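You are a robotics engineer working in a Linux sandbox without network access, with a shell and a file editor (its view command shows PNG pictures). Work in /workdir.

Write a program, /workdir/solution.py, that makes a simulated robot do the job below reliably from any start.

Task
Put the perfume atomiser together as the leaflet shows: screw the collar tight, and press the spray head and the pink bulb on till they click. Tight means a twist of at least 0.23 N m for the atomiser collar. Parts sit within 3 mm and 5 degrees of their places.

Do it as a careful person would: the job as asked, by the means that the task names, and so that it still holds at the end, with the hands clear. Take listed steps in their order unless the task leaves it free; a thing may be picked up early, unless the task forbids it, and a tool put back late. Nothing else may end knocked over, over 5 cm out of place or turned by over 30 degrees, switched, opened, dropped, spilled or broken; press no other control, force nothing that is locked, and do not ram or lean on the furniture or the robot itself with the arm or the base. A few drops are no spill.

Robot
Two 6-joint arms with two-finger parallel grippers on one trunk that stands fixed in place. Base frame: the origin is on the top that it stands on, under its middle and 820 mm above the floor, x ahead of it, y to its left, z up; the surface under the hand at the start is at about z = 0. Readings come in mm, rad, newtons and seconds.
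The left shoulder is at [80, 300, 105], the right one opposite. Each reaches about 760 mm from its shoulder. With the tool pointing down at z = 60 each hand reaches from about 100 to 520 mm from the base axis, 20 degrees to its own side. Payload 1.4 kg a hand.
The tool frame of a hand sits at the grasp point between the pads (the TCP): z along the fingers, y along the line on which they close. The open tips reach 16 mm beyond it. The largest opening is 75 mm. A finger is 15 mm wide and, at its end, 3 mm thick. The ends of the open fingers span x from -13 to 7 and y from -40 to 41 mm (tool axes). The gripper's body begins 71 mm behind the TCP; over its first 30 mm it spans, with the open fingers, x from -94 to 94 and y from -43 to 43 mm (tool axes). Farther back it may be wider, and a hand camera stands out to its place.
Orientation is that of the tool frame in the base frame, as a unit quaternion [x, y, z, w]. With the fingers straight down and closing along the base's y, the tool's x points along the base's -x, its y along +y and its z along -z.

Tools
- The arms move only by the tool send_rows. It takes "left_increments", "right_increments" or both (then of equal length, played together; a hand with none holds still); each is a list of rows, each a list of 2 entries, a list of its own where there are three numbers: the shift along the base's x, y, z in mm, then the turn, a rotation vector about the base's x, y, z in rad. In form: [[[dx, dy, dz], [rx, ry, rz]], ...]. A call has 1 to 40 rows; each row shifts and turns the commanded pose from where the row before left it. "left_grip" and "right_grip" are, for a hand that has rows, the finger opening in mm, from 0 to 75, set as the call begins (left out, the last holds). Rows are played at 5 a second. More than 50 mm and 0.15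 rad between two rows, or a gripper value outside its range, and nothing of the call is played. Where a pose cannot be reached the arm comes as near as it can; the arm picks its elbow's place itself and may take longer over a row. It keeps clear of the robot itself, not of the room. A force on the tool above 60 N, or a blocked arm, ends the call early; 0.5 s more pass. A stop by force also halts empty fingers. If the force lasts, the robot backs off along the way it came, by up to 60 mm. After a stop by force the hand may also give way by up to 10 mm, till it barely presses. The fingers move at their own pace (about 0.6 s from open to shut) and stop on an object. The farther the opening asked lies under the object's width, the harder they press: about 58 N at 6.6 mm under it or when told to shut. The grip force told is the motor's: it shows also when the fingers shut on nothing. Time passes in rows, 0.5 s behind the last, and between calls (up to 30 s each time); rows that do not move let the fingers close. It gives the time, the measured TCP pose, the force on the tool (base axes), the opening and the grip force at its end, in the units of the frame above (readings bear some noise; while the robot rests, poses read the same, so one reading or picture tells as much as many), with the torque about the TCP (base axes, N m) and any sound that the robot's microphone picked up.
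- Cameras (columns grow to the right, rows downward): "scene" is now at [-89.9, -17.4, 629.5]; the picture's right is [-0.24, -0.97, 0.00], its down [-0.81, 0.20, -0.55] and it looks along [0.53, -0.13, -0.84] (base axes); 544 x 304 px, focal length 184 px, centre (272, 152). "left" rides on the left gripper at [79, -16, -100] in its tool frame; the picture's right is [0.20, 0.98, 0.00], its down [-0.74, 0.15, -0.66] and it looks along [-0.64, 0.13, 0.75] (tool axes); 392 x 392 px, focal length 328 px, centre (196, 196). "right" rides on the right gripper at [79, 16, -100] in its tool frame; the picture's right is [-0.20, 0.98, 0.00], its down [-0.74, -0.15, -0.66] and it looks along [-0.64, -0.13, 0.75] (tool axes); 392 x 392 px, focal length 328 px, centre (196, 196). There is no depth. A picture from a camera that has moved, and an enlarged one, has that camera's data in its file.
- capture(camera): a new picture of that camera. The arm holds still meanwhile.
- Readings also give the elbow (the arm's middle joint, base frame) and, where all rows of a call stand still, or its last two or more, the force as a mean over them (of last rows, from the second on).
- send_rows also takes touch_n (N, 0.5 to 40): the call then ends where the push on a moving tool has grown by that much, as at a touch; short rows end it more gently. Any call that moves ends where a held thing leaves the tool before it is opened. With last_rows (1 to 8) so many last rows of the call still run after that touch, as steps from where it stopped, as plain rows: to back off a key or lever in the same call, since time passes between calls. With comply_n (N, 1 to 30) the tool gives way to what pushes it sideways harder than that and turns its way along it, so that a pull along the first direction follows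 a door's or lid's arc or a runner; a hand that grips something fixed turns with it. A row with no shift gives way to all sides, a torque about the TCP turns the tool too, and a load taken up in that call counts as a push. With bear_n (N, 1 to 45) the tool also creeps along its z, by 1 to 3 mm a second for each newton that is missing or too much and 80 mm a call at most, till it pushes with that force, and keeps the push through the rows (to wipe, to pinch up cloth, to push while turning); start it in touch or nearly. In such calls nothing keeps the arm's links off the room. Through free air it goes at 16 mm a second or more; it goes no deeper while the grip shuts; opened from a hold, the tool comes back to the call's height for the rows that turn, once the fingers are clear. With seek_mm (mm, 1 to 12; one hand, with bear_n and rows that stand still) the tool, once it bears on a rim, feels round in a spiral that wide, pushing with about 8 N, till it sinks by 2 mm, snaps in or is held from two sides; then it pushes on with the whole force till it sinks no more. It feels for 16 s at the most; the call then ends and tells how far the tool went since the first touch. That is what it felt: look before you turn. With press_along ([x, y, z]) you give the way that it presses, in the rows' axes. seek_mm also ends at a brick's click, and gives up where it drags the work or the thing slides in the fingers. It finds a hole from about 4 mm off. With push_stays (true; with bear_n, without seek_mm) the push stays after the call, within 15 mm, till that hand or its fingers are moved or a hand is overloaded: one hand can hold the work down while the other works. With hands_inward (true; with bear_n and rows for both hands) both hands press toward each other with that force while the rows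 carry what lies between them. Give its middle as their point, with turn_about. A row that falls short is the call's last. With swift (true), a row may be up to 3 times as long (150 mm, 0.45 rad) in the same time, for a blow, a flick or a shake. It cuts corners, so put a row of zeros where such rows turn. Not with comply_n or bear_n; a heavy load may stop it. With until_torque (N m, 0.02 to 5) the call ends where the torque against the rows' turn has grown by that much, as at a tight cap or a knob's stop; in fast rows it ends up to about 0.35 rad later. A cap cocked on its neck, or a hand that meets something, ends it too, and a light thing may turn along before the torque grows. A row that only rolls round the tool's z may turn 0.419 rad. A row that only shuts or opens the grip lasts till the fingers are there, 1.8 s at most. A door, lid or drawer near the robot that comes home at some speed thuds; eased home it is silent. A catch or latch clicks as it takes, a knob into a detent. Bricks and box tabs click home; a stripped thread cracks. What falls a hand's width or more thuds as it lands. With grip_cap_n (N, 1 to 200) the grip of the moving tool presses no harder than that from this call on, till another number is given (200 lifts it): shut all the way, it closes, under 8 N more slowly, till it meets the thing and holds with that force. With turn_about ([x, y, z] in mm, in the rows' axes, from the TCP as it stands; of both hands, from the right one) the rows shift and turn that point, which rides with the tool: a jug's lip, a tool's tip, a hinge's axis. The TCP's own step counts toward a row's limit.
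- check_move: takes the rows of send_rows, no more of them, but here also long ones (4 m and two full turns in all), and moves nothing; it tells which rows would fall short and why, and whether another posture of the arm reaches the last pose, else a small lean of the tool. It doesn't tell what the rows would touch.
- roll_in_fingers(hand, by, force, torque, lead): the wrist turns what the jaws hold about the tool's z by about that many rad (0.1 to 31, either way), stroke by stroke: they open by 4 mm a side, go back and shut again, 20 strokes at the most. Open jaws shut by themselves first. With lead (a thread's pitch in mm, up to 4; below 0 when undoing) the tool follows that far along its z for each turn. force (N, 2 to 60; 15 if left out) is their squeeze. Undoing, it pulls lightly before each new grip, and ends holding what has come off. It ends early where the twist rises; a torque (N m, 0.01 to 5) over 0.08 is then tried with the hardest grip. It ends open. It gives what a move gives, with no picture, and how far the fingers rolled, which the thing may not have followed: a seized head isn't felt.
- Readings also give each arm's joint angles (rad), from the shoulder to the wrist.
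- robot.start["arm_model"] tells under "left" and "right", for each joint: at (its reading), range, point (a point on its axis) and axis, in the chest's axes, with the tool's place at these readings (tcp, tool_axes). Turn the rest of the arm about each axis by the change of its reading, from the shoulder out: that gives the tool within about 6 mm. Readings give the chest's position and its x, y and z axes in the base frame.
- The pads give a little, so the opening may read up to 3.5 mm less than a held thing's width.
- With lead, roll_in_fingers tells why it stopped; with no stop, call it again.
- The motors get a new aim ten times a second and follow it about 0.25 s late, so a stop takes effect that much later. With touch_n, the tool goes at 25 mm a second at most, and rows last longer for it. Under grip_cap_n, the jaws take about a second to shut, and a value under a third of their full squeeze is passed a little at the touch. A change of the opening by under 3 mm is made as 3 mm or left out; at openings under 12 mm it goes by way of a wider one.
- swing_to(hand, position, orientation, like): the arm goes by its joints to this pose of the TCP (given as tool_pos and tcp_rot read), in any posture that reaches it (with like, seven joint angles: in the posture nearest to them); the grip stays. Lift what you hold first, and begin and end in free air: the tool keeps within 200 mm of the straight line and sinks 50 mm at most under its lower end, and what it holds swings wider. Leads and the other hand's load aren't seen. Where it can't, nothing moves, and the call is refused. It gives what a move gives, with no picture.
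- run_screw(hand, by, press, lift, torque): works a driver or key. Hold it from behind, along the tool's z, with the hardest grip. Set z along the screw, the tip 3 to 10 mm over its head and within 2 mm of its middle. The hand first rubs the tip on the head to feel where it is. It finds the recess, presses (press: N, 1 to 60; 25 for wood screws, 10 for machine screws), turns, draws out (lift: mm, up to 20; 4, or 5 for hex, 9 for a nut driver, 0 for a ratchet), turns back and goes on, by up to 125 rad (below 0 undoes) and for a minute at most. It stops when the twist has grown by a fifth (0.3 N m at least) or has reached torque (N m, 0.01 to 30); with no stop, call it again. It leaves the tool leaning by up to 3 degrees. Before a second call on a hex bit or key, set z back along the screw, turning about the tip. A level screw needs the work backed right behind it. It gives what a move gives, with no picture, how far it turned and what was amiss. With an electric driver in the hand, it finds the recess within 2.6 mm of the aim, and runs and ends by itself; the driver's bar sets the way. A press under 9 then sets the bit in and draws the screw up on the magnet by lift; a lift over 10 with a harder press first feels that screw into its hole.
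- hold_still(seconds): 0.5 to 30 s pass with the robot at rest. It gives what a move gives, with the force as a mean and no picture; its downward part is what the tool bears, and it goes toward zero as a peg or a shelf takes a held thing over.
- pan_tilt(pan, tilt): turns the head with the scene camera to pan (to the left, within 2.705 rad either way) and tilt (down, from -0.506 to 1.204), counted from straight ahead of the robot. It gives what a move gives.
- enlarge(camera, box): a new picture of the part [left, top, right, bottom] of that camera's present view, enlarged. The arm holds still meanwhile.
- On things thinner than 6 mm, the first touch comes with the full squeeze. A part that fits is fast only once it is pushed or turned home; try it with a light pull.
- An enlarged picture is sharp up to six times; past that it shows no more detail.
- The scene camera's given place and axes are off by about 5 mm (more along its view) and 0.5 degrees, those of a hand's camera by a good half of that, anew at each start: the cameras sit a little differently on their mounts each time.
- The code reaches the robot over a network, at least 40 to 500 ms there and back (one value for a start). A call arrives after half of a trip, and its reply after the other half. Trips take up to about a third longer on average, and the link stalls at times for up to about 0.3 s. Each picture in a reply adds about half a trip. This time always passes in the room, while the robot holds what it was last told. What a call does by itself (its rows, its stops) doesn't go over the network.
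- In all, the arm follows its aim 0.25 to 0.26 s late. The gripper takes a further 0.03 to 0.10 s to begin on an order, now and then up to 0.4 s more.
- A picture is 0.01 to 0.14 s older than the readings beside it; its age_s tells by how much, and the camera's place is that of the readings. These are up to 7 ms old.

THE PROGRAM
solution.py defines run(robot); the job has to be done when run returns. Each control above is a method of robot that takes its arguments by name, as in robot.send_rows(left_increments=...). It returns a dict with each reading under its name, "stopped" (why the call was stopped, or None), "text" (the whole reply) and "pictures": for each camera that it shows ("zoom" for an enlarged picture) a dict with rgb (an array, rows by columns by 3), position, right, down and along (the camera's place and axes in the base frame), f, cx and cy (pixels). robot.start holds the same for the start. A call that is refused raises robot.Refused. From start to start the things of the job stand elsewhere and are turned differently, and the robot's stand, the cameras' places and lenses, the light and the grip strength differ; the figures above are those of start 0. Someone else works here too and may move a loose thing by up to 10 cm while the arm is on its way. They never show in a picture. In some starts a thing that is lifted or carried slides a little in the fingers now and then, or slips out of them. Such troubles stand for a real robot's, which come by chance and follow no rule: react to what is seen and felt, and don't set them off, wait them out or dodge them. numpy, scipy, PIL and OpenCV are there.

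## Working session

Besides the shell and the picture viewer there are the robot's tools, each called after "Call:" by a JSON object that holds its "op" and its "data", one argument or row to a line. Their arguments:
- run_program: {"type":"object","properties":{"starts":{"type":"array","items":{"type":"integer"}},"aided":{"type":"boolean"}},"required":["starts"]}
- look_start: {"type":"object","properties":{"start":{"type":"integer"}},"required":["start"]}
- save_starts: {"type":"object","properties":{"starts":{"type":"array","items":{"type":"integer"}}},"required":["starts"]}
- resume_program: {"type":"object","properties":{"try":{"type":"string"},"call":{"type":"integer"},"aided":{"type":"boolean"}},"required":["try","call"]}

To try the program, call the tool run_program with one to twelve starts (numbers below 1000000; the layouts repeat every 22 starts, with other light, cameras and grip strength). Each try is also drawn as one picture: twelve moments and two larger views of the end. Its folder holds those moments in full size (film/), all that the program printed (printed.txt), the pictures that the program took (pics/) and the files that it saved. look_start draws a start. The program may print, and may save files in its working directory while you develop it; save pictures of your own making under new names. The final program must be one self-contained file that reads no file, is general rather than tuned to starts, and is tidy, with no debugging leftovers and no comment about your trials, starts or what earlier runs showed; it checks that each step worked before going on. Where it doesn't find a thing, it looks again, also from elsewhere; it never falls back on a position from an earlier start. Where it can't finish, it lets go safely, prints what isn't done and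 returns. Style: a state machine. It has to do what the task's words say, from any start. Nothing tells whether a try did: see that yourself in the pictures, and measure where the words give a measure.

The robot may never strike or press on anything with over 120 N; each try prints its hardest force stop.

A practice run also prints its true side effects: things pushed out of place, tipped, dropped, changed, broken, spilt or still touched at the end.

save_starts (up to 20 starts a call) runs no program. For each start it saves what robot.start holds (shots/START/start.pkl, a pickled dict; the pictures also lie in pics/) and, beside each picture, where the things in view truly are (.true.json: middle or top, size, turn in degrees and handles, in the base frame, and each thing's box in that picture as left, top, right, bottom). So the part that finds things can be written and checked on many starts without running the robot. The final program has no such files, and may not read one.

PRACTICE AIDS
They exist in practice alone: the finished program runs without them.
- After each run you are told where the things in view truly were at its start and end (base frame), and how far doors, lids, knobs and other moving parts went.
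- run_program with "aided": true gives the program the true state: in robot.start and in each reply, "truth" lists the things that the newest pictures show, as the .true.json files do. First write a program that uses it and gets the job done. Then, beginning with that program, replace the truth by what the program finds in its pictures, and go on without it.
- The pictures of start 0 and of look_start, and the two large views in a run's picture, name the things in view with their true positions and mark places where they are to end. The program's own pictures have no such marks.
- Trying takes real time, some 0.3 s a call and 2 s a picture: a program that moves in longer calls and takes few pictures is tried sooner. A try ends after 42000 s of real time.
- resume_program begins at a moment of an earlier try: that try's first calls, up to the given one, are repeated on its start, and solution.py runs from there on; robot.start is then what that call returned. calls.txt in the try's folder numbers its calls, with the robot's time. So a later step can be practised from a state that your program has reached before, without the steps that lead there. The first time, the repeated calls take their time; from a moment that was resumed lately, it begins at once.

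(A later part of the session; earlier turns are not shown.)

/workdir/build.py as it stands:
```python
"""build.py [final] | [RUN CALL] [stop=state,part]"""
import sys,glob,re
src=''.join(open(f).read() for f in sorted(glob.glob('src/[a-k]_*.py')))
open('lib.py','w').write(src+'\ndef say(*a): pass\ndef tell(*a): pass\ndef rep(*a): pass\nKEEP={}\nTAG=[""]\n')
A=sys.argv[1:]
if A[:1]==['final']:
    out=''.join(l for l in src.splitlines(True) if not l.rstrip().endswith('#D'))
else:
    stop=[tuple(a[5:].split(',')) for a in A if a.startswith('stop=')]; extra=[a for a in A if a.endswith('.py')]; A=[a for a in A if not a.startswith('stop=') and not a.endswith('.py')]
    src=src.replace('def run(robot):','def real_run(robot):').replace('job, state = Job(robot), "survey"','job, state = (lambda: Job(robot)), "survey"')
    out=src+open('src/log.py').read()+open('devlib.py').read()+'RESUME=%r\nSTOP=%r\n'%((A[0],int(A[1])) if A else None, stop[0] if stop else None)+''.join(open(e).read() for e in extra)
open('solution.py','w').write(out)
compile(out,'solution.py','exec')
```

```bash
cd /workdir && W=130 ./sy | grep -vE "see flacon|held" | head -40
```

```text
[0] STATE put_away ['tube'] call 51 t 140 real 117 cpu 0
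[4] set down tcp [311.34 -28.42 89.84] off [0.33 0.09 2.54] F [-0.2 0.2 2.2] T [-0.04 0.05 0.02] open 6.50
[10] inspect tube [311.7 -27.72 64.48] [0.48 0.56 0.63] [ 0. -0. 1.] 0.96
[10] tube [322, -25] y-34 t0 z[3, 85];
[10] STATE make_room ['tube'] call 61 t 163 real 144 cpu 2
[10] STATE take ['tube'] call 61 t 163 real 144 cpu 2
[10] grasp tube ease 12 z [ 0.2 0.22 -0.96] x [-0.65 -0.7 -0.3 ]
[13] see tube [311.45 -27.49 64.4 ] [-0.25 0.23 -0.08] yaw -97.9 0.96
[17] gripped tcp [310.59 -28.39 85.37] off [0.08 0.27 0.09] F [-2.1 0. 1.5] T [ 0.01 -0.02 0.09] open 6.60
[19] STATE enter ['tube'] call 70 t 180 real 162 cpu 2
[19] entry ease 12.00
[29] dipped tcp [320.89 -94.25 155.19] off [ 0.4 -1.09 1.5 ] F [-0.3 -0.9 1.5] T [0.04 0.02 0.01] open 6.60
[30] ENTRY tube 3.07 depth 14.94
[30] tube [330, -92] y-42 t3 z[61, 144];
[31] down tcp [320.02 -93.34 101.64] off [ 0.78 0.22 -1.46] F [4. 3.2 1. ] T [0. 0.05 0.05] open 6.60
[31] STATE seat ['tube'] call 82 t 200 real 192 cpu 3
[33] STATE check ['tube'] call 84 t 203 real 196 cpu 3
[36] seat tube 0.38 0.87 yaw -0.0
[36] tube [332, -90] y-42 t0 z[19, 101]; flacon [331, -90] y-155 t0 z[-1, 76];
[36] STATE make_room ['ring'] call 87 t 206 real 199 cpu 3
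[36] STATE take ['ring'] call 87 t 206 real 199 cpu 3
[36] grasp ring ease 12 z [ 0. 0. -1.] x [ 0.65 -0.76 0. ]
[39] see ring [258.58 -32.95 12.48] [ 0.92 1.14 -0.13] yaw -83.6 0.99
[44] gripped tcp [258.22 -33.09 24.64] off [-0.36 -0.14 -1.79] F [1.1 0.3 2.2] T [-0.01 0.03 0.03] open 16.90
[46] STATE enter ['ring'] call 97 t 226 real 223 cpu 4
[46] entry ease 12.00
[54] dipped tcp [321.1 -93.84 113.73] off [ 0.42 -0.53 1.83] F [ 0. -1. 2.] T [0.01 0. 0.02] open 16.90
[55] ENTRY ring 3.62 depth 17.00
[55] ring [330, -92] y-175 t2 z[84, 89]; tube [331, -90] y-42 t3 z[18, 102];
[56] down tcp [320.2 -93.58 97.63] off [ 0.17 -0.61 -2.15] F [3.9 2.8 1.1] T [-0.01 0.02 0.03] open 16.90
[56] STATE seat ['ring'] call 107 t 243 real 257 cpu 4
[58] STATE check ['ring'] call 109 t 246 real 260 cpu 4
[61] seat ring 0.44 0.96 yaw 0.0
[61] ring [331, -89] y-165 t0 z[78, 81]; flacon [331, -90] y-155 t0 z[-1, 76];
[61] STATE make_room ['collar'] call 112 t 249 real 264 cpu 4
[61] STATE take ['collar'] call 112 t 249 real 264 cpu 5
```

```bash
cd /workdir && python3 build.py && cp -r src old/src_046
```

```text
(no output)
```

Call:
{"op": "run_program", "data": {
  "starts": [225,226,242,243,251,252,253,254,255,258,260,261],
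  "aided": true
}}

```text
start 225: the program ran to its end; ended at 1138 s after 544 calls; force stops 0; side effects: none; picture: runs/046_start225/film.png
truly, at the start (base frame, mm): cut glass flacon middle [285.0, -150.0, 35.0], turned -9.0 degrees; atomiser collar middle [351.0, 21.0, 5.0], turned -142.0 degrees; atomiser bulb middle [279.0, -298.0, 34.0], turned -97.0 degrees; hair dryer switch middle [397.0, 359.0, 38.0], turned to -0.0 degrees (shut 0.0, open 50.0); hair dryer middle [378.0, 327.0, 27.0], turned -95.0 degrees; hot roller middle [409.0, 415.0, 21.0], turned 85.0 degrees; curling wand cord middle [526.0, -364.0, 40.0]; roller heater lid middle [565.0, 297.0, 92.0], turned to -0.0 degrees (shut 0.0, open 95.0); toothbrush charger middle [540.0, -318.0, 8.0], turned -95.0 degrees; rechargeable cell middle [360.0, -435.0, -1.0], turned -75.0 degrees; roller heater middle [565.0, 297.0, 26.0], turned -95.0 degrees; atomiser parts board middle [302.0, -160.0, 24.0], turned -97.0 degrees; sprung minus contact middle [483.0, -454.0, 15.0], slid to -0.0 (shut 0.0, open 4.0); battery charger middle [496.0, -455.0, 5.0], turned -95.0 degrees; nail lamp middle [529.0, -137.0, 43.0], turned -95.0 degrees; wax heat dial middle [449.0, 81.0, 31.0], turned to 0.0 degrees (shut 0.0, open 140.0)
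truly, at the end (base frame, mm): cut glass flacon middle [261.0, -146.0, 35.0], turned -33.0 degrees; dip tube middle [261.0, -145.0, 57.0], turned -121.0 degrees; atomiser collar middle [261.0, -146.0, 71.0], turned 35.0 degrees; spray head middle [258.0, -150.0, 99.0], turned -33.0 degrees; atomiser bulb middle [261.0, -144.0, 129.0], turned -42.0 degrees; curling wand switch middle [255.0, -425.0, 35.0], turned to -0.0 degrees (shut 0.0, open 50.0); curling wand middle [252.0, -525.0, 9.0], turned -95.0 degrees; rechargeable cell middle [360.0, -435.0, -1.0], turned -75.0 degrees; lavender oil bottle pump middle [353.0, -619.0, 148.0], slid to -0.0 (shut 0.0, open 14.0); lavender oil bottle middle [359.0, -619.0, 57.0], turned -95.0 degrees; atomiser parts board middle [302.0, -159.0, 24.0], turned -97.0 degrees; battery charger middle [496.0, -455.0, 5.0], turned -95.0 degrees; curling wand cord middle [526.0, -364.0, 40.0]; diffuser button middle [423.0, -610.0, 12.0], slid to -0.0 (shut 0.0, open 3.0); hair dryer middle [378.0, 327.0, 27.0], turned -95.0 degrees; oil diffuser lid middle [495.0, -615.0, 99.0], turned to -0.0 degrees (shut 0.0, open 100.0)
truly, parts that move: hair dryer switch turns from 0 (shut) to 50 (open) degrees: -0 at the start, -0 to -0 on the way, -0 at the end; roller heater lid turns from 0 (shut) to 95 (open) degrees: -0 at the start, -0 to -0 on the way, -0 at the end; sprung minus contact slides from 0 (shut) to 4 (open) mm: -0 at the start, -0 to -0 on the way, -0 at the end; wax heat dial turns from 0 (shut) to 140 (open) degrees: 0 at the start, 0 to 0 on the way, 0 at the end; curling wand switch turns from 0 (shut) to 50 (open) degrees: -0 at the start, -0 to -0 on the way, -0 at the end; ultrasonic cleaner lid turns from 0 (shut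) to 100 (open) degrees: -0 at the start, -0 to -0 on the way, -0 at the end; roller heater switch turns from 0 (shut) to 50 (open) degrees: -0 at the start, -0 to -0 on the way, -0 at the end; nail lamp button slides from 0 (shut) to 3 (open) mm: -0 at the start, -0 to -0 on the way, -0 at the end
The atomiser is put together.

start 226: the program ran to its end; ended at 877 s after 445 calls; force stops 0; side effects: none; picture: runs/046_start226/film.png
truly, at the start (base frame, mm): cut glass flacon middle [258.0, -47.0, 36.0], turned 38.0 degrees; spray head middle [316.0, -123.0, 23.0], turned -75.0 degrees; atomiser bulb middle [364.0, -178.0, 35.0], turned -75.0 degrees; curling wand switch middle [346.0, -316.0, 35.0], turned to -0.0 degrees (shut 0.0, open 50.0); rechargeable cell middle [449.0, -294.0, -1.0], turned -57.0 degrees; wax heat dial middle [380.0, 224.0, 31.0], turned to 0.0 degrees (shut 0.0, open 140.0); curling wand middle [373.0, -413.0, 9.0], turned -77.0 degrees; wax warmer middle [466.0, 244.0, 28.0], turned -77.0 degrees; roller heater switch middle [373.0, 377.0, 19.0], turned to -0.0 degrees (shut 0.0, open 50.0); roller heater lid middle [425.0, 465.0, 92.0], turned to -0.0 degrees (shut 0.0, open 95.0); wax warmer cord middle [575.0, 341.0, 74.0]; sprung minus contact middle [573.0, -275.0, 15.0], slid to -0.0 (shut 0.0, open 4.0); lavender oil bottle pump middle [498.0, -472.0, 147.0], slid to -0.0 (shut 0.0, open 14.0); lavender oil bottle middle [504.0, -470.0, 57.0], turned -77.0 degrees; roller heater middle [425.0, 465.0, 26.0], turned -77.0 degrees; battery charger middle [585.0, -273.0, 5.0], turned -77.0 degrees
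truly, at the end (base frame, mm): cut glass flacon middle [268.0, -51.0, 36.0], turned -25.0 degrees; dip tube middle [268.0, -51.0, 58.0], turned -143.0 degrees; atomiser collar middle [268.0, -51.0, 73.0], turned 105.0 degrees; spray head middle [265.0, -57.0, 102.0], turned -25.0 degrees; atomiser bulb middle [268.0, -51.0, 133.0], turned -49.0 degrees; curling wand switch middle [346.0, -316.0, 35.0], turned to -0.0 degrees (shut 0.0, open 50.0); curling wand middle [373.0, -413.0, 9.0], turned -77.0 degrees; lavender oil bottle pump middle [498.0, -472.0, 147.0], slid to -0.0 (shut 0.0, open 14.0); rose face cloth middle [208.0, -592.0, -7.0], its own corners [[345.0, -700.0, -7.0], [318.0, -462.0, -7.0], [77.0, -488.0, -7.0], [105.0, -726.0, -7.0]], 100% lying open; rechargeable cell middle [449.0, -294.0, -1.0], turned -57.0 degrees; lavender oil bottle middle [504.0, -470.0, 57.0], turned -77.0 degrees; wax warmer plug middle [591.0, 334.0, 251.0], turned -77.0 degrees; roller drawer middle [145.0, -288.0, -131.0], slid to 0.0 (shut 0.0, open 240.0); wax warmer middle [466.0, 244.0, 28.0], turned -77.0 degrees; roller heater lid middle [425.0, 465.0, 92.0], turned to -0.0 degrees (shut 0.0, open 95.0); cream drawer middle [217.0, -605.0, -131.0], slid to 0.0 (shut 0.0, open 240.0)
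truly, parts that move: curling wand switch turns from 0 (shut) to 50 (open) degrees: -0 at the start, -0 to -0 on the way, -0 at the end; wax heat dial turns from 0 (shut) to 140 (open) degrees: 0 at the start, 0 to 0 on the way, 0 at the end; roller heater switch turns from 0 (shut) to 50 (open) degrees: -0 at the start, -0 to -0 on the way, -0 at the end; roller heater lid turns from 0 (shut) to 95 (open) degrees: -0 at the start, -0 to -0 on the way, -0 at the end; sprung minus contact slides from 0 (shut) to 4 (open) mm: -0 at the start, -0 to -0 on the way, -0 at the end; lavender oil bottle pump slides from 0 (shut) to 14 (open) mm: -0 at the start, -0 to -0 on the way, -0 at the end; hair dryer switch turns from 0 (shut) to 50 (open) degrees: -0 at the start, -0 to -0 on the way, -0 at the end; nail lamp button slides from 0 (shut) to 3 (open) mm: -0 at the start, -0 to -0 on the way, -0 at the end
The atomiser is put together.

start 242: the program ran to its end; ended at 883 s after 456 calls; force stops 0; side effects: none; picture: runs/046_start242/film.png
truly, at the start (base frame, mm): cut glass flacon middle [265.0, -125.0, 49.0], turned 137.0 degrees; dip tube middle [288.0, -220.0, 56.0], turned -97.0 degrees; atomiser collar middle [275.0, -312.0, 18.0], turned 102.0 degrees; spray head middle [202.0, -384.0, 35.0], turned -97.0 degrees; atomiser bulb middle [229.0, -459.0, 47.0], turned -97.0 degrees; curling wand switch middle [180.0, -579.0, 44.0], turned to -0.0 degrees (shut 0.0, open 50.0); hot roller middle [361.0, 256.0, 30.0], turned 83.0 degrees; cleaner start button middle [445.0, 337.0, 25.0], slid to -0.0 (shut 0.0, open 3.0); curling wand middle [174.0, -679.0, 18.0], turned -97.0 degrees; ultrasonic cleaner lid middle [522.0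, 378.0, 99.0], turned to -0.0 degrees (shut 0.0, open 100.0); ultrasonic cleaner middle [518.0, 379.0, 47.0], turned -97.0 degrees; hair dryer middle [327.0, 169.0, 35.0], turned -97.0 degrees; rechargeable cell middle [285.0, -592.0, 8.0], turned -77.0 degrees; hair dryer cord middle [577.0, 272.0, 55.0]; roller heater lid middle [513.0, 133.0, 101.0], turned to -0.0 degrees (shut 0.0, open 95.0); roller heater middle [513.0, 133.0, 35.0], turned -97.0 degrees
truly, at the end (base frame, mm): cut glass flacon middle [276.0, -157.0, 49.0], turned -42.0 degrees; dip tube middle [276.0, -157.0, 73.0], turned 101.0 degrees; atomiser collar middle [276.0, -157.0, 89.0], turned -160.0 degrees; spray head middle [272.0, -162.0, 120.0], turned -42.0 degrees; atomiser bulb middle [276.0, -157.0, 154.0], turned -22.0 degrees; atomiser parts board middle [252.0, -305.0, 36.0], turned -97.0 degrees; curling wand switch middle [180.0, -579.0, 44.0], turned to -0.0 degrees (shut 0.0, open 50.0); nail lamp button middle [477.0, -357.0, 108.0], slid to -0.0 (shut 0.0, open 3.0); rechargeable cell middle [285.0, -592.0, 8.0], turned -77.0 degrees; curling wand cord middle [453.0, -526.0, 49.0]; nail lamp middle [464.0, -300.0, 52.0], turned -97.0 degrees; toothbrush charger middle [468.0, -481.0, 17.0], turned -97.0 degrees; curling wand middle [174.0, -679.0, 18.0], turned -97.0 degrees; hair dryer middle [327.0, 169.0, 35.0], turned -97.0 degrees; hot roller middle [361.0, 256.0, 30.0], turned 83.0 degrees; battery charger middle [420.0, -617.0, 14.0], turned -97.0 degrees
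truly, parts that move: curling wand switch turns from 0 (shut) to 50 (open) degrees: -0 at the start, -0 to -0 on the way, -0 at the end; cleaner start button slides from 0 (shut) to 3 (open) mm: -0 at the start, -0 to -0 on the way, -0 at the end; ultrasonic cleaner lid turns from 0 (shut) to 100 (open) degrees: -0 at the start, -0 to -0 on the way, -0 at the end; roller heater lid turns from 0 (shut) to 95 (open) degrees: -0 at the start, -0 to -0 on the way, -0 at the end; roller heater switch turns from 0 (shut) to 50 (open) degrees: -0 at the start, -0 to -0 on the way, -0 at the end; hair dryer switch turns from 0 (shut) to 50 (open) degrees: -0 at the start, -0 to -0 on the way, -0 at the end; wax heat dial turns from 0 (shut) to 140 (open) degrees: 0 at the start, 0 to 0 on the way, 0 at the end; sprung minus contact slides from 0 (shut) to 4 (open) mm: -0 at the start, -0 to -0 on the way, -0 at the end
The atomiser is put together.

start 243: the program ran to its end; ended at 142 s after 46 calls; force stops 0; side effects: none; picture: runs/046_start243/film.png
truly, at the start (base frame, mm): cut glass flacon middle [269.0, -51.0, 39.0], turned -136.0 degrees; dip tube middle [332.0, -125.0, 46.0], turned -90.0 degrees; atomiser collar middle [374.0, -251.0, 10.0], turned -177.0 degrees; spray head middle [267.0, -290.0, 26.0], turned -90.0 degrees; atomiser bulb middle [300.0, -358.0, 38.0], turned -90.0 degrees; hair dryer switch middle [365.0, 291.0, 40.0], turned to -0.0 degrees (shut 0.0, open 50.0); hot roller middle [372.0, 348.0, 22.0], turned 90.0 degrees; hair dryer middle [348.0, 258.0, 28.0], turned -90.0 degrees; roller heater lid middle [537.0, 244.0, 94.0], turned to -0.0 degrees (shut 0.0, open 95.0); nail lamp button middle [561.0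, -246.0, 101.0], slid to -0.0 (shut 0.0, open 3.0); roller heater switch middle [468.0, 169.0, 21.0], turned to -0.0 degrees (shut 0.0, open 50.0); atomiser parts board middle [306.0, -210.0, 27.0], turned -90.0 degrees; roller heater middle [538.0, 244.0, 27.0], turned -90.0 degrees; cleaner start button middle [445.0, 439.0, 17.0], slid to -0.0 (shut 0.0, open 3.0); nail lamp middle [541.0, -191.0, 45.0], turned -90.0 degrees; curling wand cord middle [557.0, -417.0, 41.0]
truly, at the end (base frame, mm): cut glass flacon middle [269.0, -51.0, 39.0], turned -136.0 degrees; atomiser collar middle [374.0, -251.0, 10.0], turned -177.0 degrees; spray head middle [267.0, -290.0, 26.0], turned -90.0 degrees; atomiser bulb middle [300.0, -358.0, 38.0], turned -90.0 degrees; hair dryer switch middle [365.0, 291.0, 40.0], turned to -0.0 degrees (shut 0.0, open 50.0); hot roller middle [372.0, 348.0, 22.0], turned 90.0 degrees; hair dryer middle [348.0, 258.0, 28.0], turned -90.0 degrees; roller heater lid middle [537.0, 244.0, 94.0], turned to -0.0 degrees (shut 0.0, open 95.0); roller heater switch middle [468.0, 169.0, 21.0], turned to -0.0 degrees (shut 0.0, open 50.0); roller heater middle [538.0, 244.0, 27.0], turned -90.0 degrees; cleaner start button middle [445.0, 439.0, 17.0], slid to -0.0 (shut 0.0, open 3.0); curling wand switch middle [293.0, -503.0, 37.0], turned to -0.0 degrees (shut 0.0, open 50.0); hair dryer cord middle [584.0, 391.0, 48.0]; ultrasonic cleaner lid middle [517.0, 489.0, 92.0], turned to -0.0 degrees (shut 0.0, open 100.0); curling wand middle [299.0, -603.0, 11.0], turned -90.0 degrees; ultrasonic cleaner middle [512.0, 489.0, 40.0], turned -90.0 degrees
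truly, parts that move: hair dryer switch turns from 0 (shut) to 50 (open) degrees: -0 at the start, -0 to -0 on the way, -0 at the end; roller heater lid turns from 0 (shut) to 95 (open) degrees: -0 at the start, -0 to -0 on the way, -0 at the end; nail lamp button slides from 0 (shut) to 3 (open) mm: -0 at the start, -0 to -0 on the way, -0 at the end; roller heater switch turns from 0 (shut) to 50 (open) degrees: -0 at the start, -0 to -0 on the way, -0 at the end; cleaner start button slides from 0 (shut) to 3 (open) mm: -0 at the start, -0 to -0 on the way, -0 at the end; ultrasonic cleaner lid turns from 0 (shut) to 100 (open) degrees: -0 at the start, -0 to -0 on the way, -0 at the end; curling wand switch turns from 0 (shut) to 50 (open) degrees: -0 at the start, -0 to -0 on the way, -0 at the end; wax heat dial turns from 0 (shut) to 140 (open) degrees: 0 at the start, 0 to 0 on the way, 0 at the end
Not finished: there is no place to work on the flacon. Still to be fitted: tube, ring, collar, head, bulb.

start 251: the program ran to its end; ended at 732 s after 382 calls; force stops 0; side effects: none; picture: runs/046_start251/film.png
truly, at the start (base frame, mm): cut glass flacon middle [324.0, -30.0, 46.0], turned 177.0 degrees; spray head middle [251.0, -150.0, 32.0], turned -81.0 degrees; atomiser bulb middle [296.0, -213.0, 44.0], turned -81.0 degrees; roller heater switch middle [400.0, 338.0, 26.0], turned to -0.0 degrees (shut 0.0, open 50.0); curling wand switch middle [327.0, -352.0, 42.0], turned to -0.0 degrees (shut 0.0, open 50.0); rechargeable cell middle [431.0, -337.0, 6.0], turned -61.0 degrees; wax heat dial middle [396.0, 185.0, 38.0], turned to 0.0 degrees (shut 0.0, open 140.0); roller heater lid middle [457.0, 423.0, 99.0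], turned to -0.0 degrees (shut 0.0, open 95.0); wax warmer middle [483.0, 199.0, 35.0], turned -81.0 degrees; curling wand middle [347.0, -450.0, 16.0], turned -81.0 degrees; roller heater middle [457.0, 423.0, 33.0], turned -81.0 degrees; sprung minus contact middle [555.0, -326.0, 22.0], slid to -0.0 (shut 0.0, open 4.0); curling wand cord middle [575.0, -228.0, 47.0]; battery charger middle [568.0, -324.0, 12.0], turned -81.0 degrees; wax warmer cord middle [599.0, 289.0, 81.0]; hair dryer middle [268.0, 408.0, 33.0], turned -81.0 degrees
truly, at the end (base frame, mm): cut glass flacon middle [234.0, -70.0, 46.0], turned -27.0 degrees; dip tube middle [234.0, -70.0, 69.0], turned 66.0 degrees; atomiser collar middle [234.0, -70.0, 85.0], turned 102.0 degrees; spray head middle [231.0, -76.0, 116.0], turned -26.0 degrees; atomiser bulb middle [234.0, -69.0, 149.0], turned -50.0 degrees; curling wand switch middle [327.0, -352.0, 42.0], turned to -0.0 degrees (shut 0.0, open 50.0); curling wand middle [347.0, -450.0, 16.0], turned -81.0 degrees; lavender oil bottle pump middle [468.0, -517.0, 154.0], slid to -0.0 (shut 0.0, open 14.0); rechargeable cell middle [431.0, -337.0, 6.0], turned -61.0 degrees; lavender oil bottle middle [474.0, -516.0, 64.0], turned -81.0 degrees; rose face cloth middle [170.0, -618.0, 0.0], its own corners [[300.0, -734.0, 0.0], [288.0, -496.0, 0.0], [47.0, -506.0, 0.0], [59.0, -744.0, 0.0]], 100% lying open; wax heat dial middle [396.0, 185.0, 38.0], turned to 0.0 degrees (shut 0.0, open 140.0); wax warmer plug middle [614.0, 281.0, 258.0], turned -81.0 degrees; roller drawer middle [128.0, -310.0, -124.0], slid to 0.0 (shut 0.0, open 240.0); diffuser button middle [534.0, -491.0, 19.0], slid to -0.0 (shut 0.0, open 3.0); roller heater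 lid middle [457.0, 423.0, 99.0], turned to -0.0 degrees (shut 0.0, open 95.0)
truly, parts that move: roller heater switch turns from 0 (shut) to 50 (open) degrees: -0 at the start, -0 to -0 on the way, -0 at the end; curling wand switch turns from 0 (shut) to 50 (open) degrees: -0 at the start, -0 to -0 on the way, -0 at the end; wax heat dial turns from 0 (shut) to 140 (open) degrees: 0 at the start, 0 to 0 on the way, 0 at the end; roller heater lid turns from 0 (shut) to 95 (open) degrees: -0 at the start, -0 to -0 on the way, -0 at the end; sprung minus contact slides from 0 (shut) to 4 (open) mm: -0 at the start, -0 to -0 on the way, -0 at the end; lavender oil bottle pump slides from 0 (shut) to 14 (open) mm: -0 at the start, -0 to -0 on the way, -0 at the end; nail lamp button slides from 0 (shut) to 3 (open) mm: -0 at the start, -0 to -0 on the way, -0 at the end; hair dryer switch turns from 0 (shut) to 50 (open) degrees: -0 at the start, -0 to -0 on the way, -0 at the end
The atomiser is put together.

start 252: the program ran to its end; ended at 132 s after 46 calls; force stops 0; side effects: none; picture: runs/046_start252/film.png
truly, at the start (base frame, mm): cut glass flacon middle [361.0, 15.0, 40.0], turned -122.0 degrees; atomiser collar middle [360.0, -129.0, 12.0], turned -165.0 degrees; spray head middle [310.0, -238.0, 27.0], turned -81.0 degrees; atomiser bulb middle [351.0, -296.0, 38.0], turned -81.0 degrees; roller heater lid middle [496.0, 321.0, 97.0], turned to -0.0 degrees (shut 0.0, open 95.0); roller heater switch middle [436.0, 237.0, 23.0], turned to -0.0 degrees (shut 0.0, open 50.0); roller heater middle [496.0, 321.0, 30.0], turned -83.0 degrees; hair dryer middle [307.0, 311.0, 31.0], turned -83.0 degrees; hot roller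 middle [319.0, 404.0, 25.0], turned 97.0 degrees; rechargeable cell middle [449.0, -438.0, 4.0], turned -63.0 degrees; atomiser parts board middle [334.0, -157.0, 28.0], turned -81.0 degrees; curling wand cord middle [597.0, -334.0, 44.0]; hair dryer cord middle [525.0, 472.0, 51.0]; toothbrush charger middle [601.0, -286.0, 12.0], turned -83.0 degrees; roller heater cord middle [603.0, 409.0, 77.0]; curling wand middle [362.0, -549.0, 13.0], turned -83.0 degrees
truly, at the end (base frame, mm): cut glass flacon middle [361.0, 15.0, 40.0], turned -122.0 degrees; atomiser collar middle [360.0, -129.0, 12.0], turned -165.0 degrees; spray head middle [310.0, -238.0, 27.0], turned -81.0 degrees; atomiser bulb middle [351.0, -296.0, 38.0], turned -81.0 degrees; roller heater lid middle [496.0, 321.0, 97.0], turned to -0.0 degrees (shut 0.0, open 95.0); roller heater switch middle [436.0, 237.0, 23.0], turned to -0.0 degrees (shut 0.0, open 50.0); roller heater middle [496.0, 321.0, 30.0], turned -83.0 degrees; hair dryer middle [307.0, 311.0, 31.0], turned -83.0 degrees; hot roller middle [319.0, 404.0, 25.0], turned 97.0 degrees; curling wand switch middle [345.0, -450.0, 40.0], turned to -0.0 degrees (shut 0.0, open 50.0); curling wand middle [362.0, -549.0, 13.0], turned -83.0 degrees; hair dryer cord middle [525.0, 472.0, 51.0]; roller heater cord middle [603.0, 409.0, 77.0]; wax warmer middle [516.0, 96.0, 33.0], turned -83.0 degrees; rechargeable cell middle [449.0, -438.0, 4.0], turned -63.0 degrees; ultrasonic cleaner lid middle [446.0, 561.0, 94.0], turned to -0.0 degrees (shut 0.0, open 100.0)
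truly, parts that move: roller heater lid turns from 0 (shut) to 95 (open) degrees: -0 at the start, -0 to -0 on the way, -0 at the end; roller heater switch turns from 0 (shut) to 50 (open) degrees: -0 at the start, -0 to -0 on the way, -0 at the end; ultrasonic cleaner lid turns from 0 (shut) to 100 (open) degrees: -0 at the start, -0 to -0 on the way, -0 at the end; wax heat dial turns from 0 (shut) to 140 (open) degrees: 0 at the start, 0 to 0 on the way, 0 at the end; hair dryer switch turns from 0 (shut) to 50 (open) degrees: -0 at the start, -0 to -0 on the way, -0 at the end; cleaner start button slides from 0 (shut) to 3 (open) mm: -0 at the start, -0 to -0 on the way, -0 at the end; nail lamp button slides from 0 (shut) to 3 (open) mm: -0 at the start, -0 to -0 on the way, -0 at the end; curling wand switch turns from 0 (shut) to 50 (open) degrees: -0 at the start, -0 to -0 on the way, -0 at the end
Not finished: there is no place to work on the flacon. Still to be fitted: tube, ring, collar, head, bulb.

start 253: the program ran to its end; ended at 470 s after 173 calls; force stops 0; side effects: none; picture: runs/046_start253/film.png
truly, at the start (base frame, mm): cut glass flacon middle [231.0, -71.0, 37.0], turned -153.0 degrees; dip tube middle [311.0, 4.0, 44.0], turned -86.0 degrees; atomiser collar middle [365.0, -21.0, 8.0], turned -54.0 degrees; spray head middle [261.0, -164.0, 23.0], turned -86.0 degrees; atomiser bulb middle [299.0, -228.0, 36.0], turned -86.0 degrees; roller heater switch middle [434.0, 306.0, 18.0], turned to -0.0 degrees (shut 0.0, open 50.0); roller heater lid middle [501.0, 383.0, 92.0], turned to -0.0 degrees (shut 0.0, open 95.0); rechargeable cell middle [382.0, -367.0, -1.0], turned -68.0 degrees; wax heat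 dial middle [412.0, 155.0, 30.0], turned to 0.0 degrees (shut 0.0, open 140.0); curling wand cord middle [539.0, -277.0, 39.0]; curling wand switch middle [277.0, -369.0, 35.0], turned to -0.0 degrees (shut 0.0, open 50.0); roller heater middle [502.0, 383.0, 25.0], turned -88.0 degrees; sprung minus contact middle [507.0, -372.0, 14.0], slid to -0.0 (shut 0.0, open 4.0); hair dryer middle [312.0, 392.0, 26.0], turned -88.0 degrees; battery charger middle [520.0, -371.0, 4.0], turned -88.0 degrees; wax warmer middle [500.0, 158.0, 28.0], turned -88.0 degrees
truly, at the end (base frame, mm): cut glass flacon middle [231.0, -70.0, 37.0], turned -153.0 degrees; dip tube middle [230.0, -71.0, 60.0], turned -83.0 degrees; sealing ring middle [231.0, -71.0, 79.0], turned -158.0 degrees; atomiser collar middle [365.0, -20.0, 8.0], turned -54.0 degrees; roller heater switch middle [434.0, 306.0, 18.0], turned to -0.0 degrees (shut 0.0, open 50.0); roller heater lid middle [501.0, 383.0, 92.0], turned to -0.0 degrees (shut 0.0, open 95.0); curling wand switch middle [277.0, -369.0, 35.0], turned to -0.0 degrees (shut 0.0, open 50.0); wax heat dial middle [412.0, 155.0, 30.0], turned to 0.0 degrees (shut 0.0, open 140.0); roller heater middle [502.0, 383.0, 25.0], turned -88.0 degrees; curling wand middle [285.0, -469.0, 9.0], turned -88.0 degrees; hair dryer middle [312.0, 392.0, 26.0], turned -88.0 degrees; wax warmer middle [500.0, 158.0, 28.0], turned -88.0 degrees; hot roller middle [334.0, 483.0, 20.0], turned 92.0 degrees; lavender oil bottle pump middle [397.0, -551.0, 147.0], slid to -0.0 (shut 0.0, open 14.0); rechargeable cell middle [382.0, -367.0, -1.0], turned -68.0 degrees; wax warmer cord middle [626.0, 233.0, 74.0]
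truly, parts that move: roller heater switch turns from 0 (shut) to 50 (open) degrees: -0 at the start, -0 to -0 on the way, -0 at the end; roller heater lid turns from 0 (shut) to 95 (open) degrees: -0 at the start, -0 to -0 on the way, -0 at the end; wax heat dial turns from 0 (shut) to 140 (open) degrees: 0 at the start, 0 to 0 on the way, 0 at the end; curling wand switch turns from 0 (shut) to 50 (open) degrees: -0 at the start, -0 to -0 on the way, -0 at the end; sprung minus contact slides from 0 (shut) to 4 (open) mm: -0 at the start, -0 to -0 on the way, -0 at the end; ultrasonic cleaner lid turns from 0 (shut) to 100 (open) degrees: -0 at the start, -0 to -0 on the way, -0 at the end; nail lamp button slides from 0 (shut) to 3 (open) mm: -0 at the start, -0 to -0 on the way, -0 at the end; hair dryer switch turns from 0 (shut) to 50 (open) degrees: -0 at the start, -0 to -0 on the way, -0 at the end
Not finished: the collar cannot be set upright. Still to be fitted: collar, head, bulb.

start 254: the program ran to its end; ended at 608 s after 313 calls; force stops 0; side effects: none; picture: runs/046_start254/film.png
truly, at the start (base frame, mm): cut glass flacon middle [296.0, -175.0, 40.0], turned 99.0 degrees; atomiser collar middle [231.0, -139.0, 10.0], turned 177.0 degrees; spray head middle [198.0, -228.0, 26.0], turned -103.0 degrees; atomiser bulb middle [216.0, -305.0, 39.0], turned -103.0 degrees; hair dryer middle [416.0, 298.0, 27.0], turned -102.0 degrees; hair dryer switch middle [440.0, 327.0, 39.0], turned to -0.0 degrees (shut 0.0, open 50.0); nail lamp button middle [515.0, -239.0, 100.0], slid to -0.0 (shut 0.0, open 3.0); hot roller middle [459.0, 381.0, 22.0], turned 78.0 degrees; curling wand cord middle [474.0, -406.0, 41.0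]; toothbrush charger middle [494.0, -362.0, 9.0], turned -102.0 degrees; nail lamp middle [507.0, -181.0, 44.0], turned -102.0 degrees; roller heater lid middle [597.0, 244.0, 93.0], turned to -0.0 degrees (shut 0.0, open 95.0); toothbrush charger cord middle [597.0, -320.0, 76.0]; rechargeable cell middle [300.0, -455.0, 0.0], turned -82.0 degrees; roller heater middle [598.0, 244.0, 27.0], turned -102.0 degrees; battery charger middle [433.0, -493.0, 6.0], turned -102.0 degrees
truly, at the end (base frame, mm): cut glass flacon middle [295.0, -177.0, 40.0], turned -45.0 degrees; atomiser collar middle [295.0, -177.0, 80.0], turned 109.0 degrees; spray head middle [289.0, -182.0, 111.0], turned -45.0 degrees; atomiser bulb middle [293.0, -177.0, 145.0], turned -168.0 degrees; rechargeable cell middle [300.0, -455.0, 0.0], turned -82.0 degrees; curling wand middle [181.0, -531.0, 10.0], turned -102.0 degrees; sprung minus contact middle [420.0, -490.0, 16.0], slid to -0.0 (shut 0.0, open 4.0); curling wand cord middle [474.0, -406.0, 41.0]; battery charger middle [433.0, -493.0, 6.0], turned -102.0 degrees; lavender oil bottle middle [276.0, -638.0, 58.0], turned -102.0 degrees; atomiser parts board middle [255.0, -156.0, 28.0], turned -103.0 degrees; toothbrush charger middle [494.0, -362.0, 9.0], turned -102.0 degrees; nail lamp button middle [515.0, -239.0, 100.0], slid to -0.0 (shut 0.0, open 3.0); diffuser button middle [341.0, -637.0, 13.0], slid to -0.0 (shut 0.0, open 3.0); hair dryer middle [416.0, 298.0, 27.0], turned -102.0 degrees; battery charger cord middle [562.0, -468.0, 77.0]
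truly, parts that move: hair dryer switch turns from 0 (shut) to 50 (open) degrees: -0 at the start, -0 to -0 on the way, -0 at the end; nail lamp button slides from 0 (shut) to 3 (open) mm: -0 at the start, -0 to -0 on the way, -0 at the end; roller heater lid turns from 0 (shut) to 95 (open) degrees: -0 at the start, -0 to -0 on the way, -0 at the end; curling wand switch turns from 0 (shut) to 50 (open) degrees: -0 at the start, -0 to -0 on the way, -0 at the end; sprung minus contact slides from 0 (shut) to 4 (open) mm: -0 at the start, -0 to -0 on the way, -0 at the end; roller heater switch turns from 0 (shut) to 50 (open) degrees: -0 at the start, -0 to -0 on the way, -0 at the end; wax heat dial turns from 0 (shut) to 140 (open) degrees: 0 at the start, 0 to 0 on the way, 0 at the end; cleaner start button slides from 0 (shut) to 3 (open) mm: -0 at the start, -0 to -0 on the way, -0 at the end
The atomiser is put together.

start 255: the program ran to its end; ended at 808 s after 441 calls; force stops 0; side effects: none; picture: runs/046_start255/film.png
truly, at the start (base frame, mm): cut glass flacon middle [362.0, -81.0, 38.0], turned 64.0 degrees; dip tube middle [319.0, -18.0, 45.0], turned -88.0 degrees; atomiser collar middle [323.0, -184.0, 8.0], turned -88.0 degrees; spray head middle [259.0, -186.0, 24.0], turned -88.0 degrees; atomiser bulb middle [295.0, -253.0, 37.0], turned -88.0 degrees; roller heater switch middle [453.0, 270.0, 19.0], turned to -0.0 degrees (shut 0.0, open 50.0); hair dryer switch middle [352.0, 393.0, 38.0], turned to -0.0 degrees (shut 0.0, open 50.0); roller heater lid middle [523.0, 345.0, 92.0], turned to -0.0 degrees (shut 0.0, open 95.0); hair dryer middle [334.0, 360.0, 26.0], turned -90.0 degrees; rechargeable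 cell middle [379.0, -401.0, -1.0], turned -70.0 degrees; curling wand cord middle [538.0, -317.0, 39.0]; roller heater middle [524.0, 345.0, 25.0], turned -90.0 degrees; hot roller middle [359.0, 450.0, 20.0], turned 90.0 degrees; toothbrush charger middle [548.0, -270.0, 7.0], turned -90.0 degrees; wax heat dial middle [426.0, 120.0, 30.0], turned to 0.0 degrees (shut 0.0, open 140.0); battery charger middle [516.0, -410.0, 4.0], turned -90.0 degrees
truly, at the end (base frame, mm): cut glass flacon middle [263.0, -107.0, 38.0], turned -68.0 degrees; dip tube middle [263.0, -107.0, 61.0], turned 134.0 degrees; atomiser collar middle [263.0, -107.0, 77.0], turned 132.0 degrees; spray head middle [257.0, -109.0, 107.0], turned -69.0 degrees; atomiser bulb middle [263.0, -106.0, 139.0], turned -59.0 degrees; curling wand switch middle [273.0, -400.0, 35.0], turned to -0.0 degrees (shut 0.0, open 50.0); curling wand middle [278.0, -500.0, 9.0], turned -90.0 degrees; rechargeable cell middle [379.0, -401.0, -1.0], turned -70.0 degrees; lavender oil bottle pump middle [387.0, -585.0, 147.0], slid to -0.0 (shut 0.0, open 14.0); lavender oil bottle middle [393.0, -585.0, 57.0], turned -90.0 degrees; sprung minus contact middle [503.0, -410.0, 14.0], slid to -0.0 (shut 0.0, open 4.0); diffuser button middle [456.0, -570.0, 11.0], slid to -0.0 (shut 0.0, open 3.0); battery charger middle [516.0, -410.0, 4.0], turned -90.0 degrees; curling wand cord middle [538.0, -317.0, 39.0]; oil diffuser lid middle [528.0, -570.0, 99.0], turned to -0.0 degrees (shut 0.0, open 100.0); hair dryer middle [334.0, 360.0, 26.0], turned -90.0 degrees
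truly, parts that move: roller heater switch turns from 0 (shut) to 50 (open) degrees: -0 at the start, -0 to -0 on the way, -0 at the end; hair dryer switch turns from 0 (shut) to 50 (open) degrees: -0 at the start, -0 to -0 on the way, -0 at the end; roller heater lid turns from 0 (shut) to 95 (open) degrees: -0 at the start, -0 to -0 on the way, -0 at the end; wax heat dial turns from 0 (shut) to 140 (open) degrees: 0 at the start, 0 to 0 on the way, 0 at the end; curling wand switch turns from 0 (shut) to 50 (open) degrees: -0 at the start, -0 to -0 on the way, -0 at the end; nail lamp button slides from 0 (shut) to 3 (open) mm: -0 at the start, -0 to -0 on the way, -0 at the end; cleaner start button slides from 0 (shut) to 3 (open) mm: -0 at the start, -0 to -0 on the way, -0 at the end; diffuser button slides from 0 (shut) to 3 (open) mm: -0 at the start, -0 to -0 on the way, -0 at the end
The atomiser is put together.

start 258: the program ran to its end; ended at 923 s after 456 calls; force stops 0; side effects: none; picture: runs/046_start258/film.png
truly, at the start (base frame, mm): cut glass flacon middle [333.0, -180.0, 40.0], turned 163.0 degrees; atomiser collar middle [339.0, -349.0, 11.0], turned -41.0 degrees; atomiser bulb middle [228.0, -481.0, 39.0], turned -100.0 degrees; nail lamp middle [472.0, -345.0, 46.0], turned -100.0 degrees; atomiser leaflet middle [417.0, 488.0, 126.0], turned -101.0 degrees; atomiser parts board middle [260.0, -337.0, 28.0], turned -100.0 degrees; wax heat dial middle [414.0, -121.0, 33.0], turned to 0.0 degrees (shut 0.0, open 140.0); wax warmer middle [501.0, -137.0, 31.0], turned -101.0 degrees; nail lamp cord middle [603.0, -290.0, 74.0]; curling wand cord middle [445.0, -571.0, 42.0]; toothbrush charger plug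 middle [579.0, -497.0, 253.0], turned -100.0 degrees; hot roller middle [408.0, 216.0, 23.0], turned 80.0 degrees; wax warmer cord middle [640.0, -91.0, 76.0]; cleaner start button middle [497.0, 291.0, 18.0], slid to -0.0 (shut 0.0, open 3.0); hair dryer middle [368.0, 131.0, 29.0], turned -100.0 degrees; wax warmer plug middle [652.0, -104.0, 253.0], turned -100.0 degrees
truly, at the end (base frame, mm): cut glass flacon middle [329.0, -188.0, 40.0], turned -53.0 degrees; dip tube middle [329.0, -189.0, 63.0], turned 56.0 degrees; atomiser collar middle [329.0, -188.0, 78.0], turned 53.0 degrees; spray head middle [324.0, -193.0, 108.0], turned -53.0 degrees; atomiser bulb middle [329.0, -189.0, 140.0], turned -25.0 degrees; atomiser parts board middle [260.0, -337.0, 28.0], turned -100.0 degrees; nail lamp middle [472.0, -345.0, 46.0], turned -100.0 degrees; curling wand switch middle [170.0, -605.0, 37.0], turned to -0.0 degrees (shut 0.0, open 50.0); curling wand cord middle [445.0, -571.0, 42.0]; rechargeable cell middle [273.0, -625.0, 1.0], turned -80.0 degrees; toothbrush charger middle [464.0, -527.0, 10.0], turned -101.0 degrees; hair dryer middle [368.0, 131.0, 29.0], turned -100.0 degrees; hot roller middle [408.0, 216.0, 23.0], turned 80.0 degrees; toothbrush charger cord middle [567.0, -482.0, 78.0]; wax heat dial middle [414.0, -121.0, 33.0], turned to 0.0 degrees (shut 0.0, open 140.0); curling wand middle [156.0, -704.0, 11.0], turned -100.0 degrees
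truly, parts that move: wax heat dial turns from 0 (shut) to 140 (open) degrees: 0 at the start, 0 to 0 on the way, 0 at the end; cleaner start button slides from 0 (shut) to 3 (open) mm: -0 at the start, -0 to -0 on the way, -0 at the end; ultrasonic cleaner lid turns from 0 (shut) to 100 (open) degrees: -0 at the start, -0 to -0 on the way, -0 at the end; hair dryer switch turns from 0 (shut) to 50 (open) degrees: -0 at the start, -0 to -0 on the way, -0 at the end; roller heater switch turns from 0 (shut) to 50 (open) degrees: -0 at the start, -0 to -0 on the way, -0 at the end; roller heater lid turns from 0 (shut) to 95 (open) degrees: -0 at the start, -0 to -0 on the way, -0 at the end; curling wand switch turns from 0 (shut) to 50 (open) degrees: -0 at the start, -0 to -0 on the way, -0 at the end; nail lamp button slides from 0 (shut) to 3 (open) mm: -0 at the start, -0 to -0 on the way, -0 at the end
The atomiser is put together.

start 260: the program ran to its end; ended at 1069 s after 522 calls; force stops 0; side effects: none; picture: runs/046_start260/film.png
truly, at the start (base frame, mm): cut glass flacon middle [329.0, -49.0, 41.0], turned -94.0 degrees; atomiser collar middle [252.0, -85.0, 12.0], turned 137.0 degrees; spray head middle [275.0, -302.0, 28.0], turned -83.0 degrees; atomiser bulb middle [316.0, -366.0, 40.0], turned -83.0 degrees; roller heater lid middle [469.0, 274.0, 96.0], turned to -0.0 degrees (shut 0.0, open 95.0); roller heater middle [469.0, 274.0, 30.0], turned -81.0 degrees; roller heater switch middle [411.0, 189.0, 23.0], turned to -0.0 degrees (shut 0.0, open 50.0); hot roller middle [290.0, 352.0, 25.0], turned 99.0 degrees; atomiser parts board middle [304.0, -219.0, 29.0], turned -83.0 degrees; hair dryer middle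 [280.0, 260.0, 30.0], turned -81.0 degrees; hair dryer cord middle [494.0, 426.0, 50.0]; roller heater cord middle [573.0, 365.0, 76.0]; curling wand cord middle [585.0, -378.0, 44.0]; ultrasonic cleaner lid middle [413.0, 513.0, 94.0], turned to -0.0 degrees (shut 0.0, open 100.0); toothbrush charger middle [588.0, -330.0, 12.0], turned -81.0 degrees; rechargeable cell middle [441.0, -486.0, 3.0], turned -61.0 degrees
truly, at the end (base frame, mm): cut glass flacon middle [300.0, -61.0, 41.0], turned -29.0 degrees; dip tube middle [300.0, -61.0, 64.0], turned -13.0 degrees; atomiser collar middle [300.0, -61.0, 80.0], turned -38.0 degrees; spray head middle [297.0, -67.0, 109.0], turned -27.0 degrees; atomiser bulb middle [300.0, -60.0, 141.0], turned -25.0 degrees; curling wand switch middle [337.0, -501.0, 39.0], turned to -0.0 degrees (shut 0.0, open 50.0); atomiser parts board middle [304.0, -219.0, 29.0], turned -83.0 degrees; curling wand middle [357.0, -599.0, 13.0], turned -81.0 degrees; rechargeable cell middle [441.0, -486.0, 3.0], turned -61.0 degrees; roller heater lid middle [469.0, 274.0, 96.0], turned to -0.0 degrees (shut 0.0, open 95.0); hair dryer middle [280.0, 260.0, 30.0], turned -81.0 degrees; roller heater plug middle [590.0, 358.0, 255.0], turned -81.0 degrees; roller drawer middle [138.0, -458.0, -127.0], slid to 0.0 (shut 0.0, open 240.0); hot roller middle [290.0, 352.0, 25.0], turned 99.0 degrees; roller heater switch middle [411.0, 189.0, 23.0], turned to -0.0 degrees (shut 0.0, open 50.0); wax warmer plug middle [626.0, 131.0, 255.0], turned -81.0 degrees
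truly, parts that move: roller heater lid turns from 0 (shut) to 95 (open) degrees: -0 at the start, -0 to -0 on the way, -0 at the end; roller heater switch turns from 0 (shut) to 50 (open) degrees: -0 at the start, -0 to -0 on the way, -0 at the end; ultrasonic cleaner lid turns from 0 (shut) to 100 (open) degrees: -0 at the start, -0 to -0 on the way, -0 at the end; curling wand switch turns from 0 (shut) to 50 (open) degrees: -0 at the start, -0 to -0 on the way, -0 at the end; hair dryer switch turns from 0 (shut) to 50 (open) degrees: -0 at the start, -0 to -0 on the way, -0 at the end; cleaner start button slides from 0 (shut) to 3 (open) mm: -0 at the start, -0 to -0 on the way, -0 at the end; wax heat dial turns from 0 (shut) to 140 (open) degrees: 0 at the start, 0 to 0 on the way, 0 at the end; nail lamp button slides from 0 (shut) to 3 (open) mm: -0 at the start, -0 to -0 on the way, -0 at the end
The atomiser is put together.

start 261: the program ran to its end; ended at 891 s after 471 calls; force stops 0; side effects: none; picture: runs/046_start261/film.png
truly, at the start (base frame, mm): spray head middle [282.0, -142.0, 33.0], turned -81.0 degrees; atomiser bulb middle [327.0, -206.0, 45.0], turned -81.0 degrees; rechargeable cell middle [420.0, -323.0, 7.0], turned -62.0 degrees; roller heater switch middle [396.0, 352.0, 27.0], turned to -0.0 degrees (shut 0.0, open 50.0); wax heat dial middle [391.0, 200.0, 39.0], turned to 0.0 degrees (shut 0.0, open 140.0); wax warmer middle [478.0, 212.0, 36.0], turned -82.0 degrees; roller heater lid middle [455.0, 436.0, 100.0], turned to -0.0 degrees (shut 0.0, open 95.0); curling wand middle [335.0, -435.0, 17.0], turned -82.0 degrees; sprung minus contact middle [544.0, -314.0, 23.0], slid to -0.0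 (shut 0.0, open 4.0); roller heater middle [455.0, 436.0, 34.0], turned -82.0 degrees; battery charger middle [557.0, -312.0, 13.0], turned -82.0 degrees; curling wand cord middle [565.0, -216.0, 48.0]; wax warmer cord middle [595.0, 301.0, 82.0]; lavender oil bottle pump middle [455.0, -503.0, 156.0], slid to -0.0 (shut 0.0, open 14.0); lavender oil bottle middle [461.0, -503.0, 65.0], turned -82.0 degrees; hair dryer middle [266.0, 424.0, 34.0], turned -82.0 degrees
truly, at the end (base frame, mm): cut glass flacon middle [250.0, -64.0, 47.0], turned 69.0 degrees; dip tube middle [250.0, -64.0, 70.0], turned 89.0 degrees; atomiser collar middle [250.0, -64.0, 86.0], turned 125.0 degrees; spray head middle [256.0, -66.0, 117.0], turned 69.0 degrees; atomiser bulb middle [250.0, -64.0, 150.0], turned -50.0 degrees; curling wand switch middle [315.0, -337.0, 43.0], turned to -0.0 degrees (shut 0.0, open 50.0); curling wand middle [335.0, -435.0, 17.0], turned -82.0 degrees; lavender oil bottle pump middle [455.0, -503.0, 156.0], slid to -0.0 (shut 0.0, open 14.0); rechargeable cell middle [420.0, -323.0, 7.0], turned -62.0 degrees; lavender oil bottle middle [461.0, -503.0, 65.0], turned -82.0 degrees; rose face cloth middle [155.0, -601.0, 1.0], its own corners [[284.0, -719.0, 2.0], [275.0, -480.0, 2.0], [34.0, -487.0, 2.0], [43.0, -726.0, 2.0]], 100% lying open; wax heat dial middle [391.0, 200.0, 39.0], turned to 0.0 degrees (shut 0.0, open 140.0); diffuser button middle [521.0, -479.0, 20.0], slid to -0.0 (shut 0.0, open 3.0); wax warmer plug middle [610.0, 292.0, 259.0], turned -82.0 degrees; sprung minus contact middle [544.0, -314.0, 23.0], slid to -0.0 (shut 0.0, open 4.0); battery charger middle [557.0, -312.0, 13.0], turned -82.0 degrees
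truly, parts that move: roller heater switch turns from 0 (shut) to 50 (open) degrees: -0 at the start, -0 to -0 on the way, -0 at the end; wax heat dial turns from 0 (shut) to 140 (open) degrees: 0 at the start, 0 to 0 on the way, 0 at the end; roller heater lid turns from 0 (shut) to 95 (open) degrees: -0 at the start, -0 to -0 on the way, -0 at the end; sprung minus contact slides from 0 (shut) to 4 (open) mm: -0 at the start, -0 to -0 on the way, -0 at the end; lavender oil bottle pump slides from 0 (shut) to 14 (open) mm: -0 at the start, -0 to -0 on the way, -0 at the end; curling wand switch turns from 0 (shut) to 50 (open) degrees: -0 at the start, -0 to -0 on the way, -0 at the end; hair dryer switch turns from 0 (shut) to 50 (open) degrees: -0 at the start, -0 to -0 on the way, -0 at the end; nail lamp button slides from 0 (shut) to 3 (open) mm: -0 at the start, -0 to -0 on the way, -0 at the end
The atomiser is put together.
```

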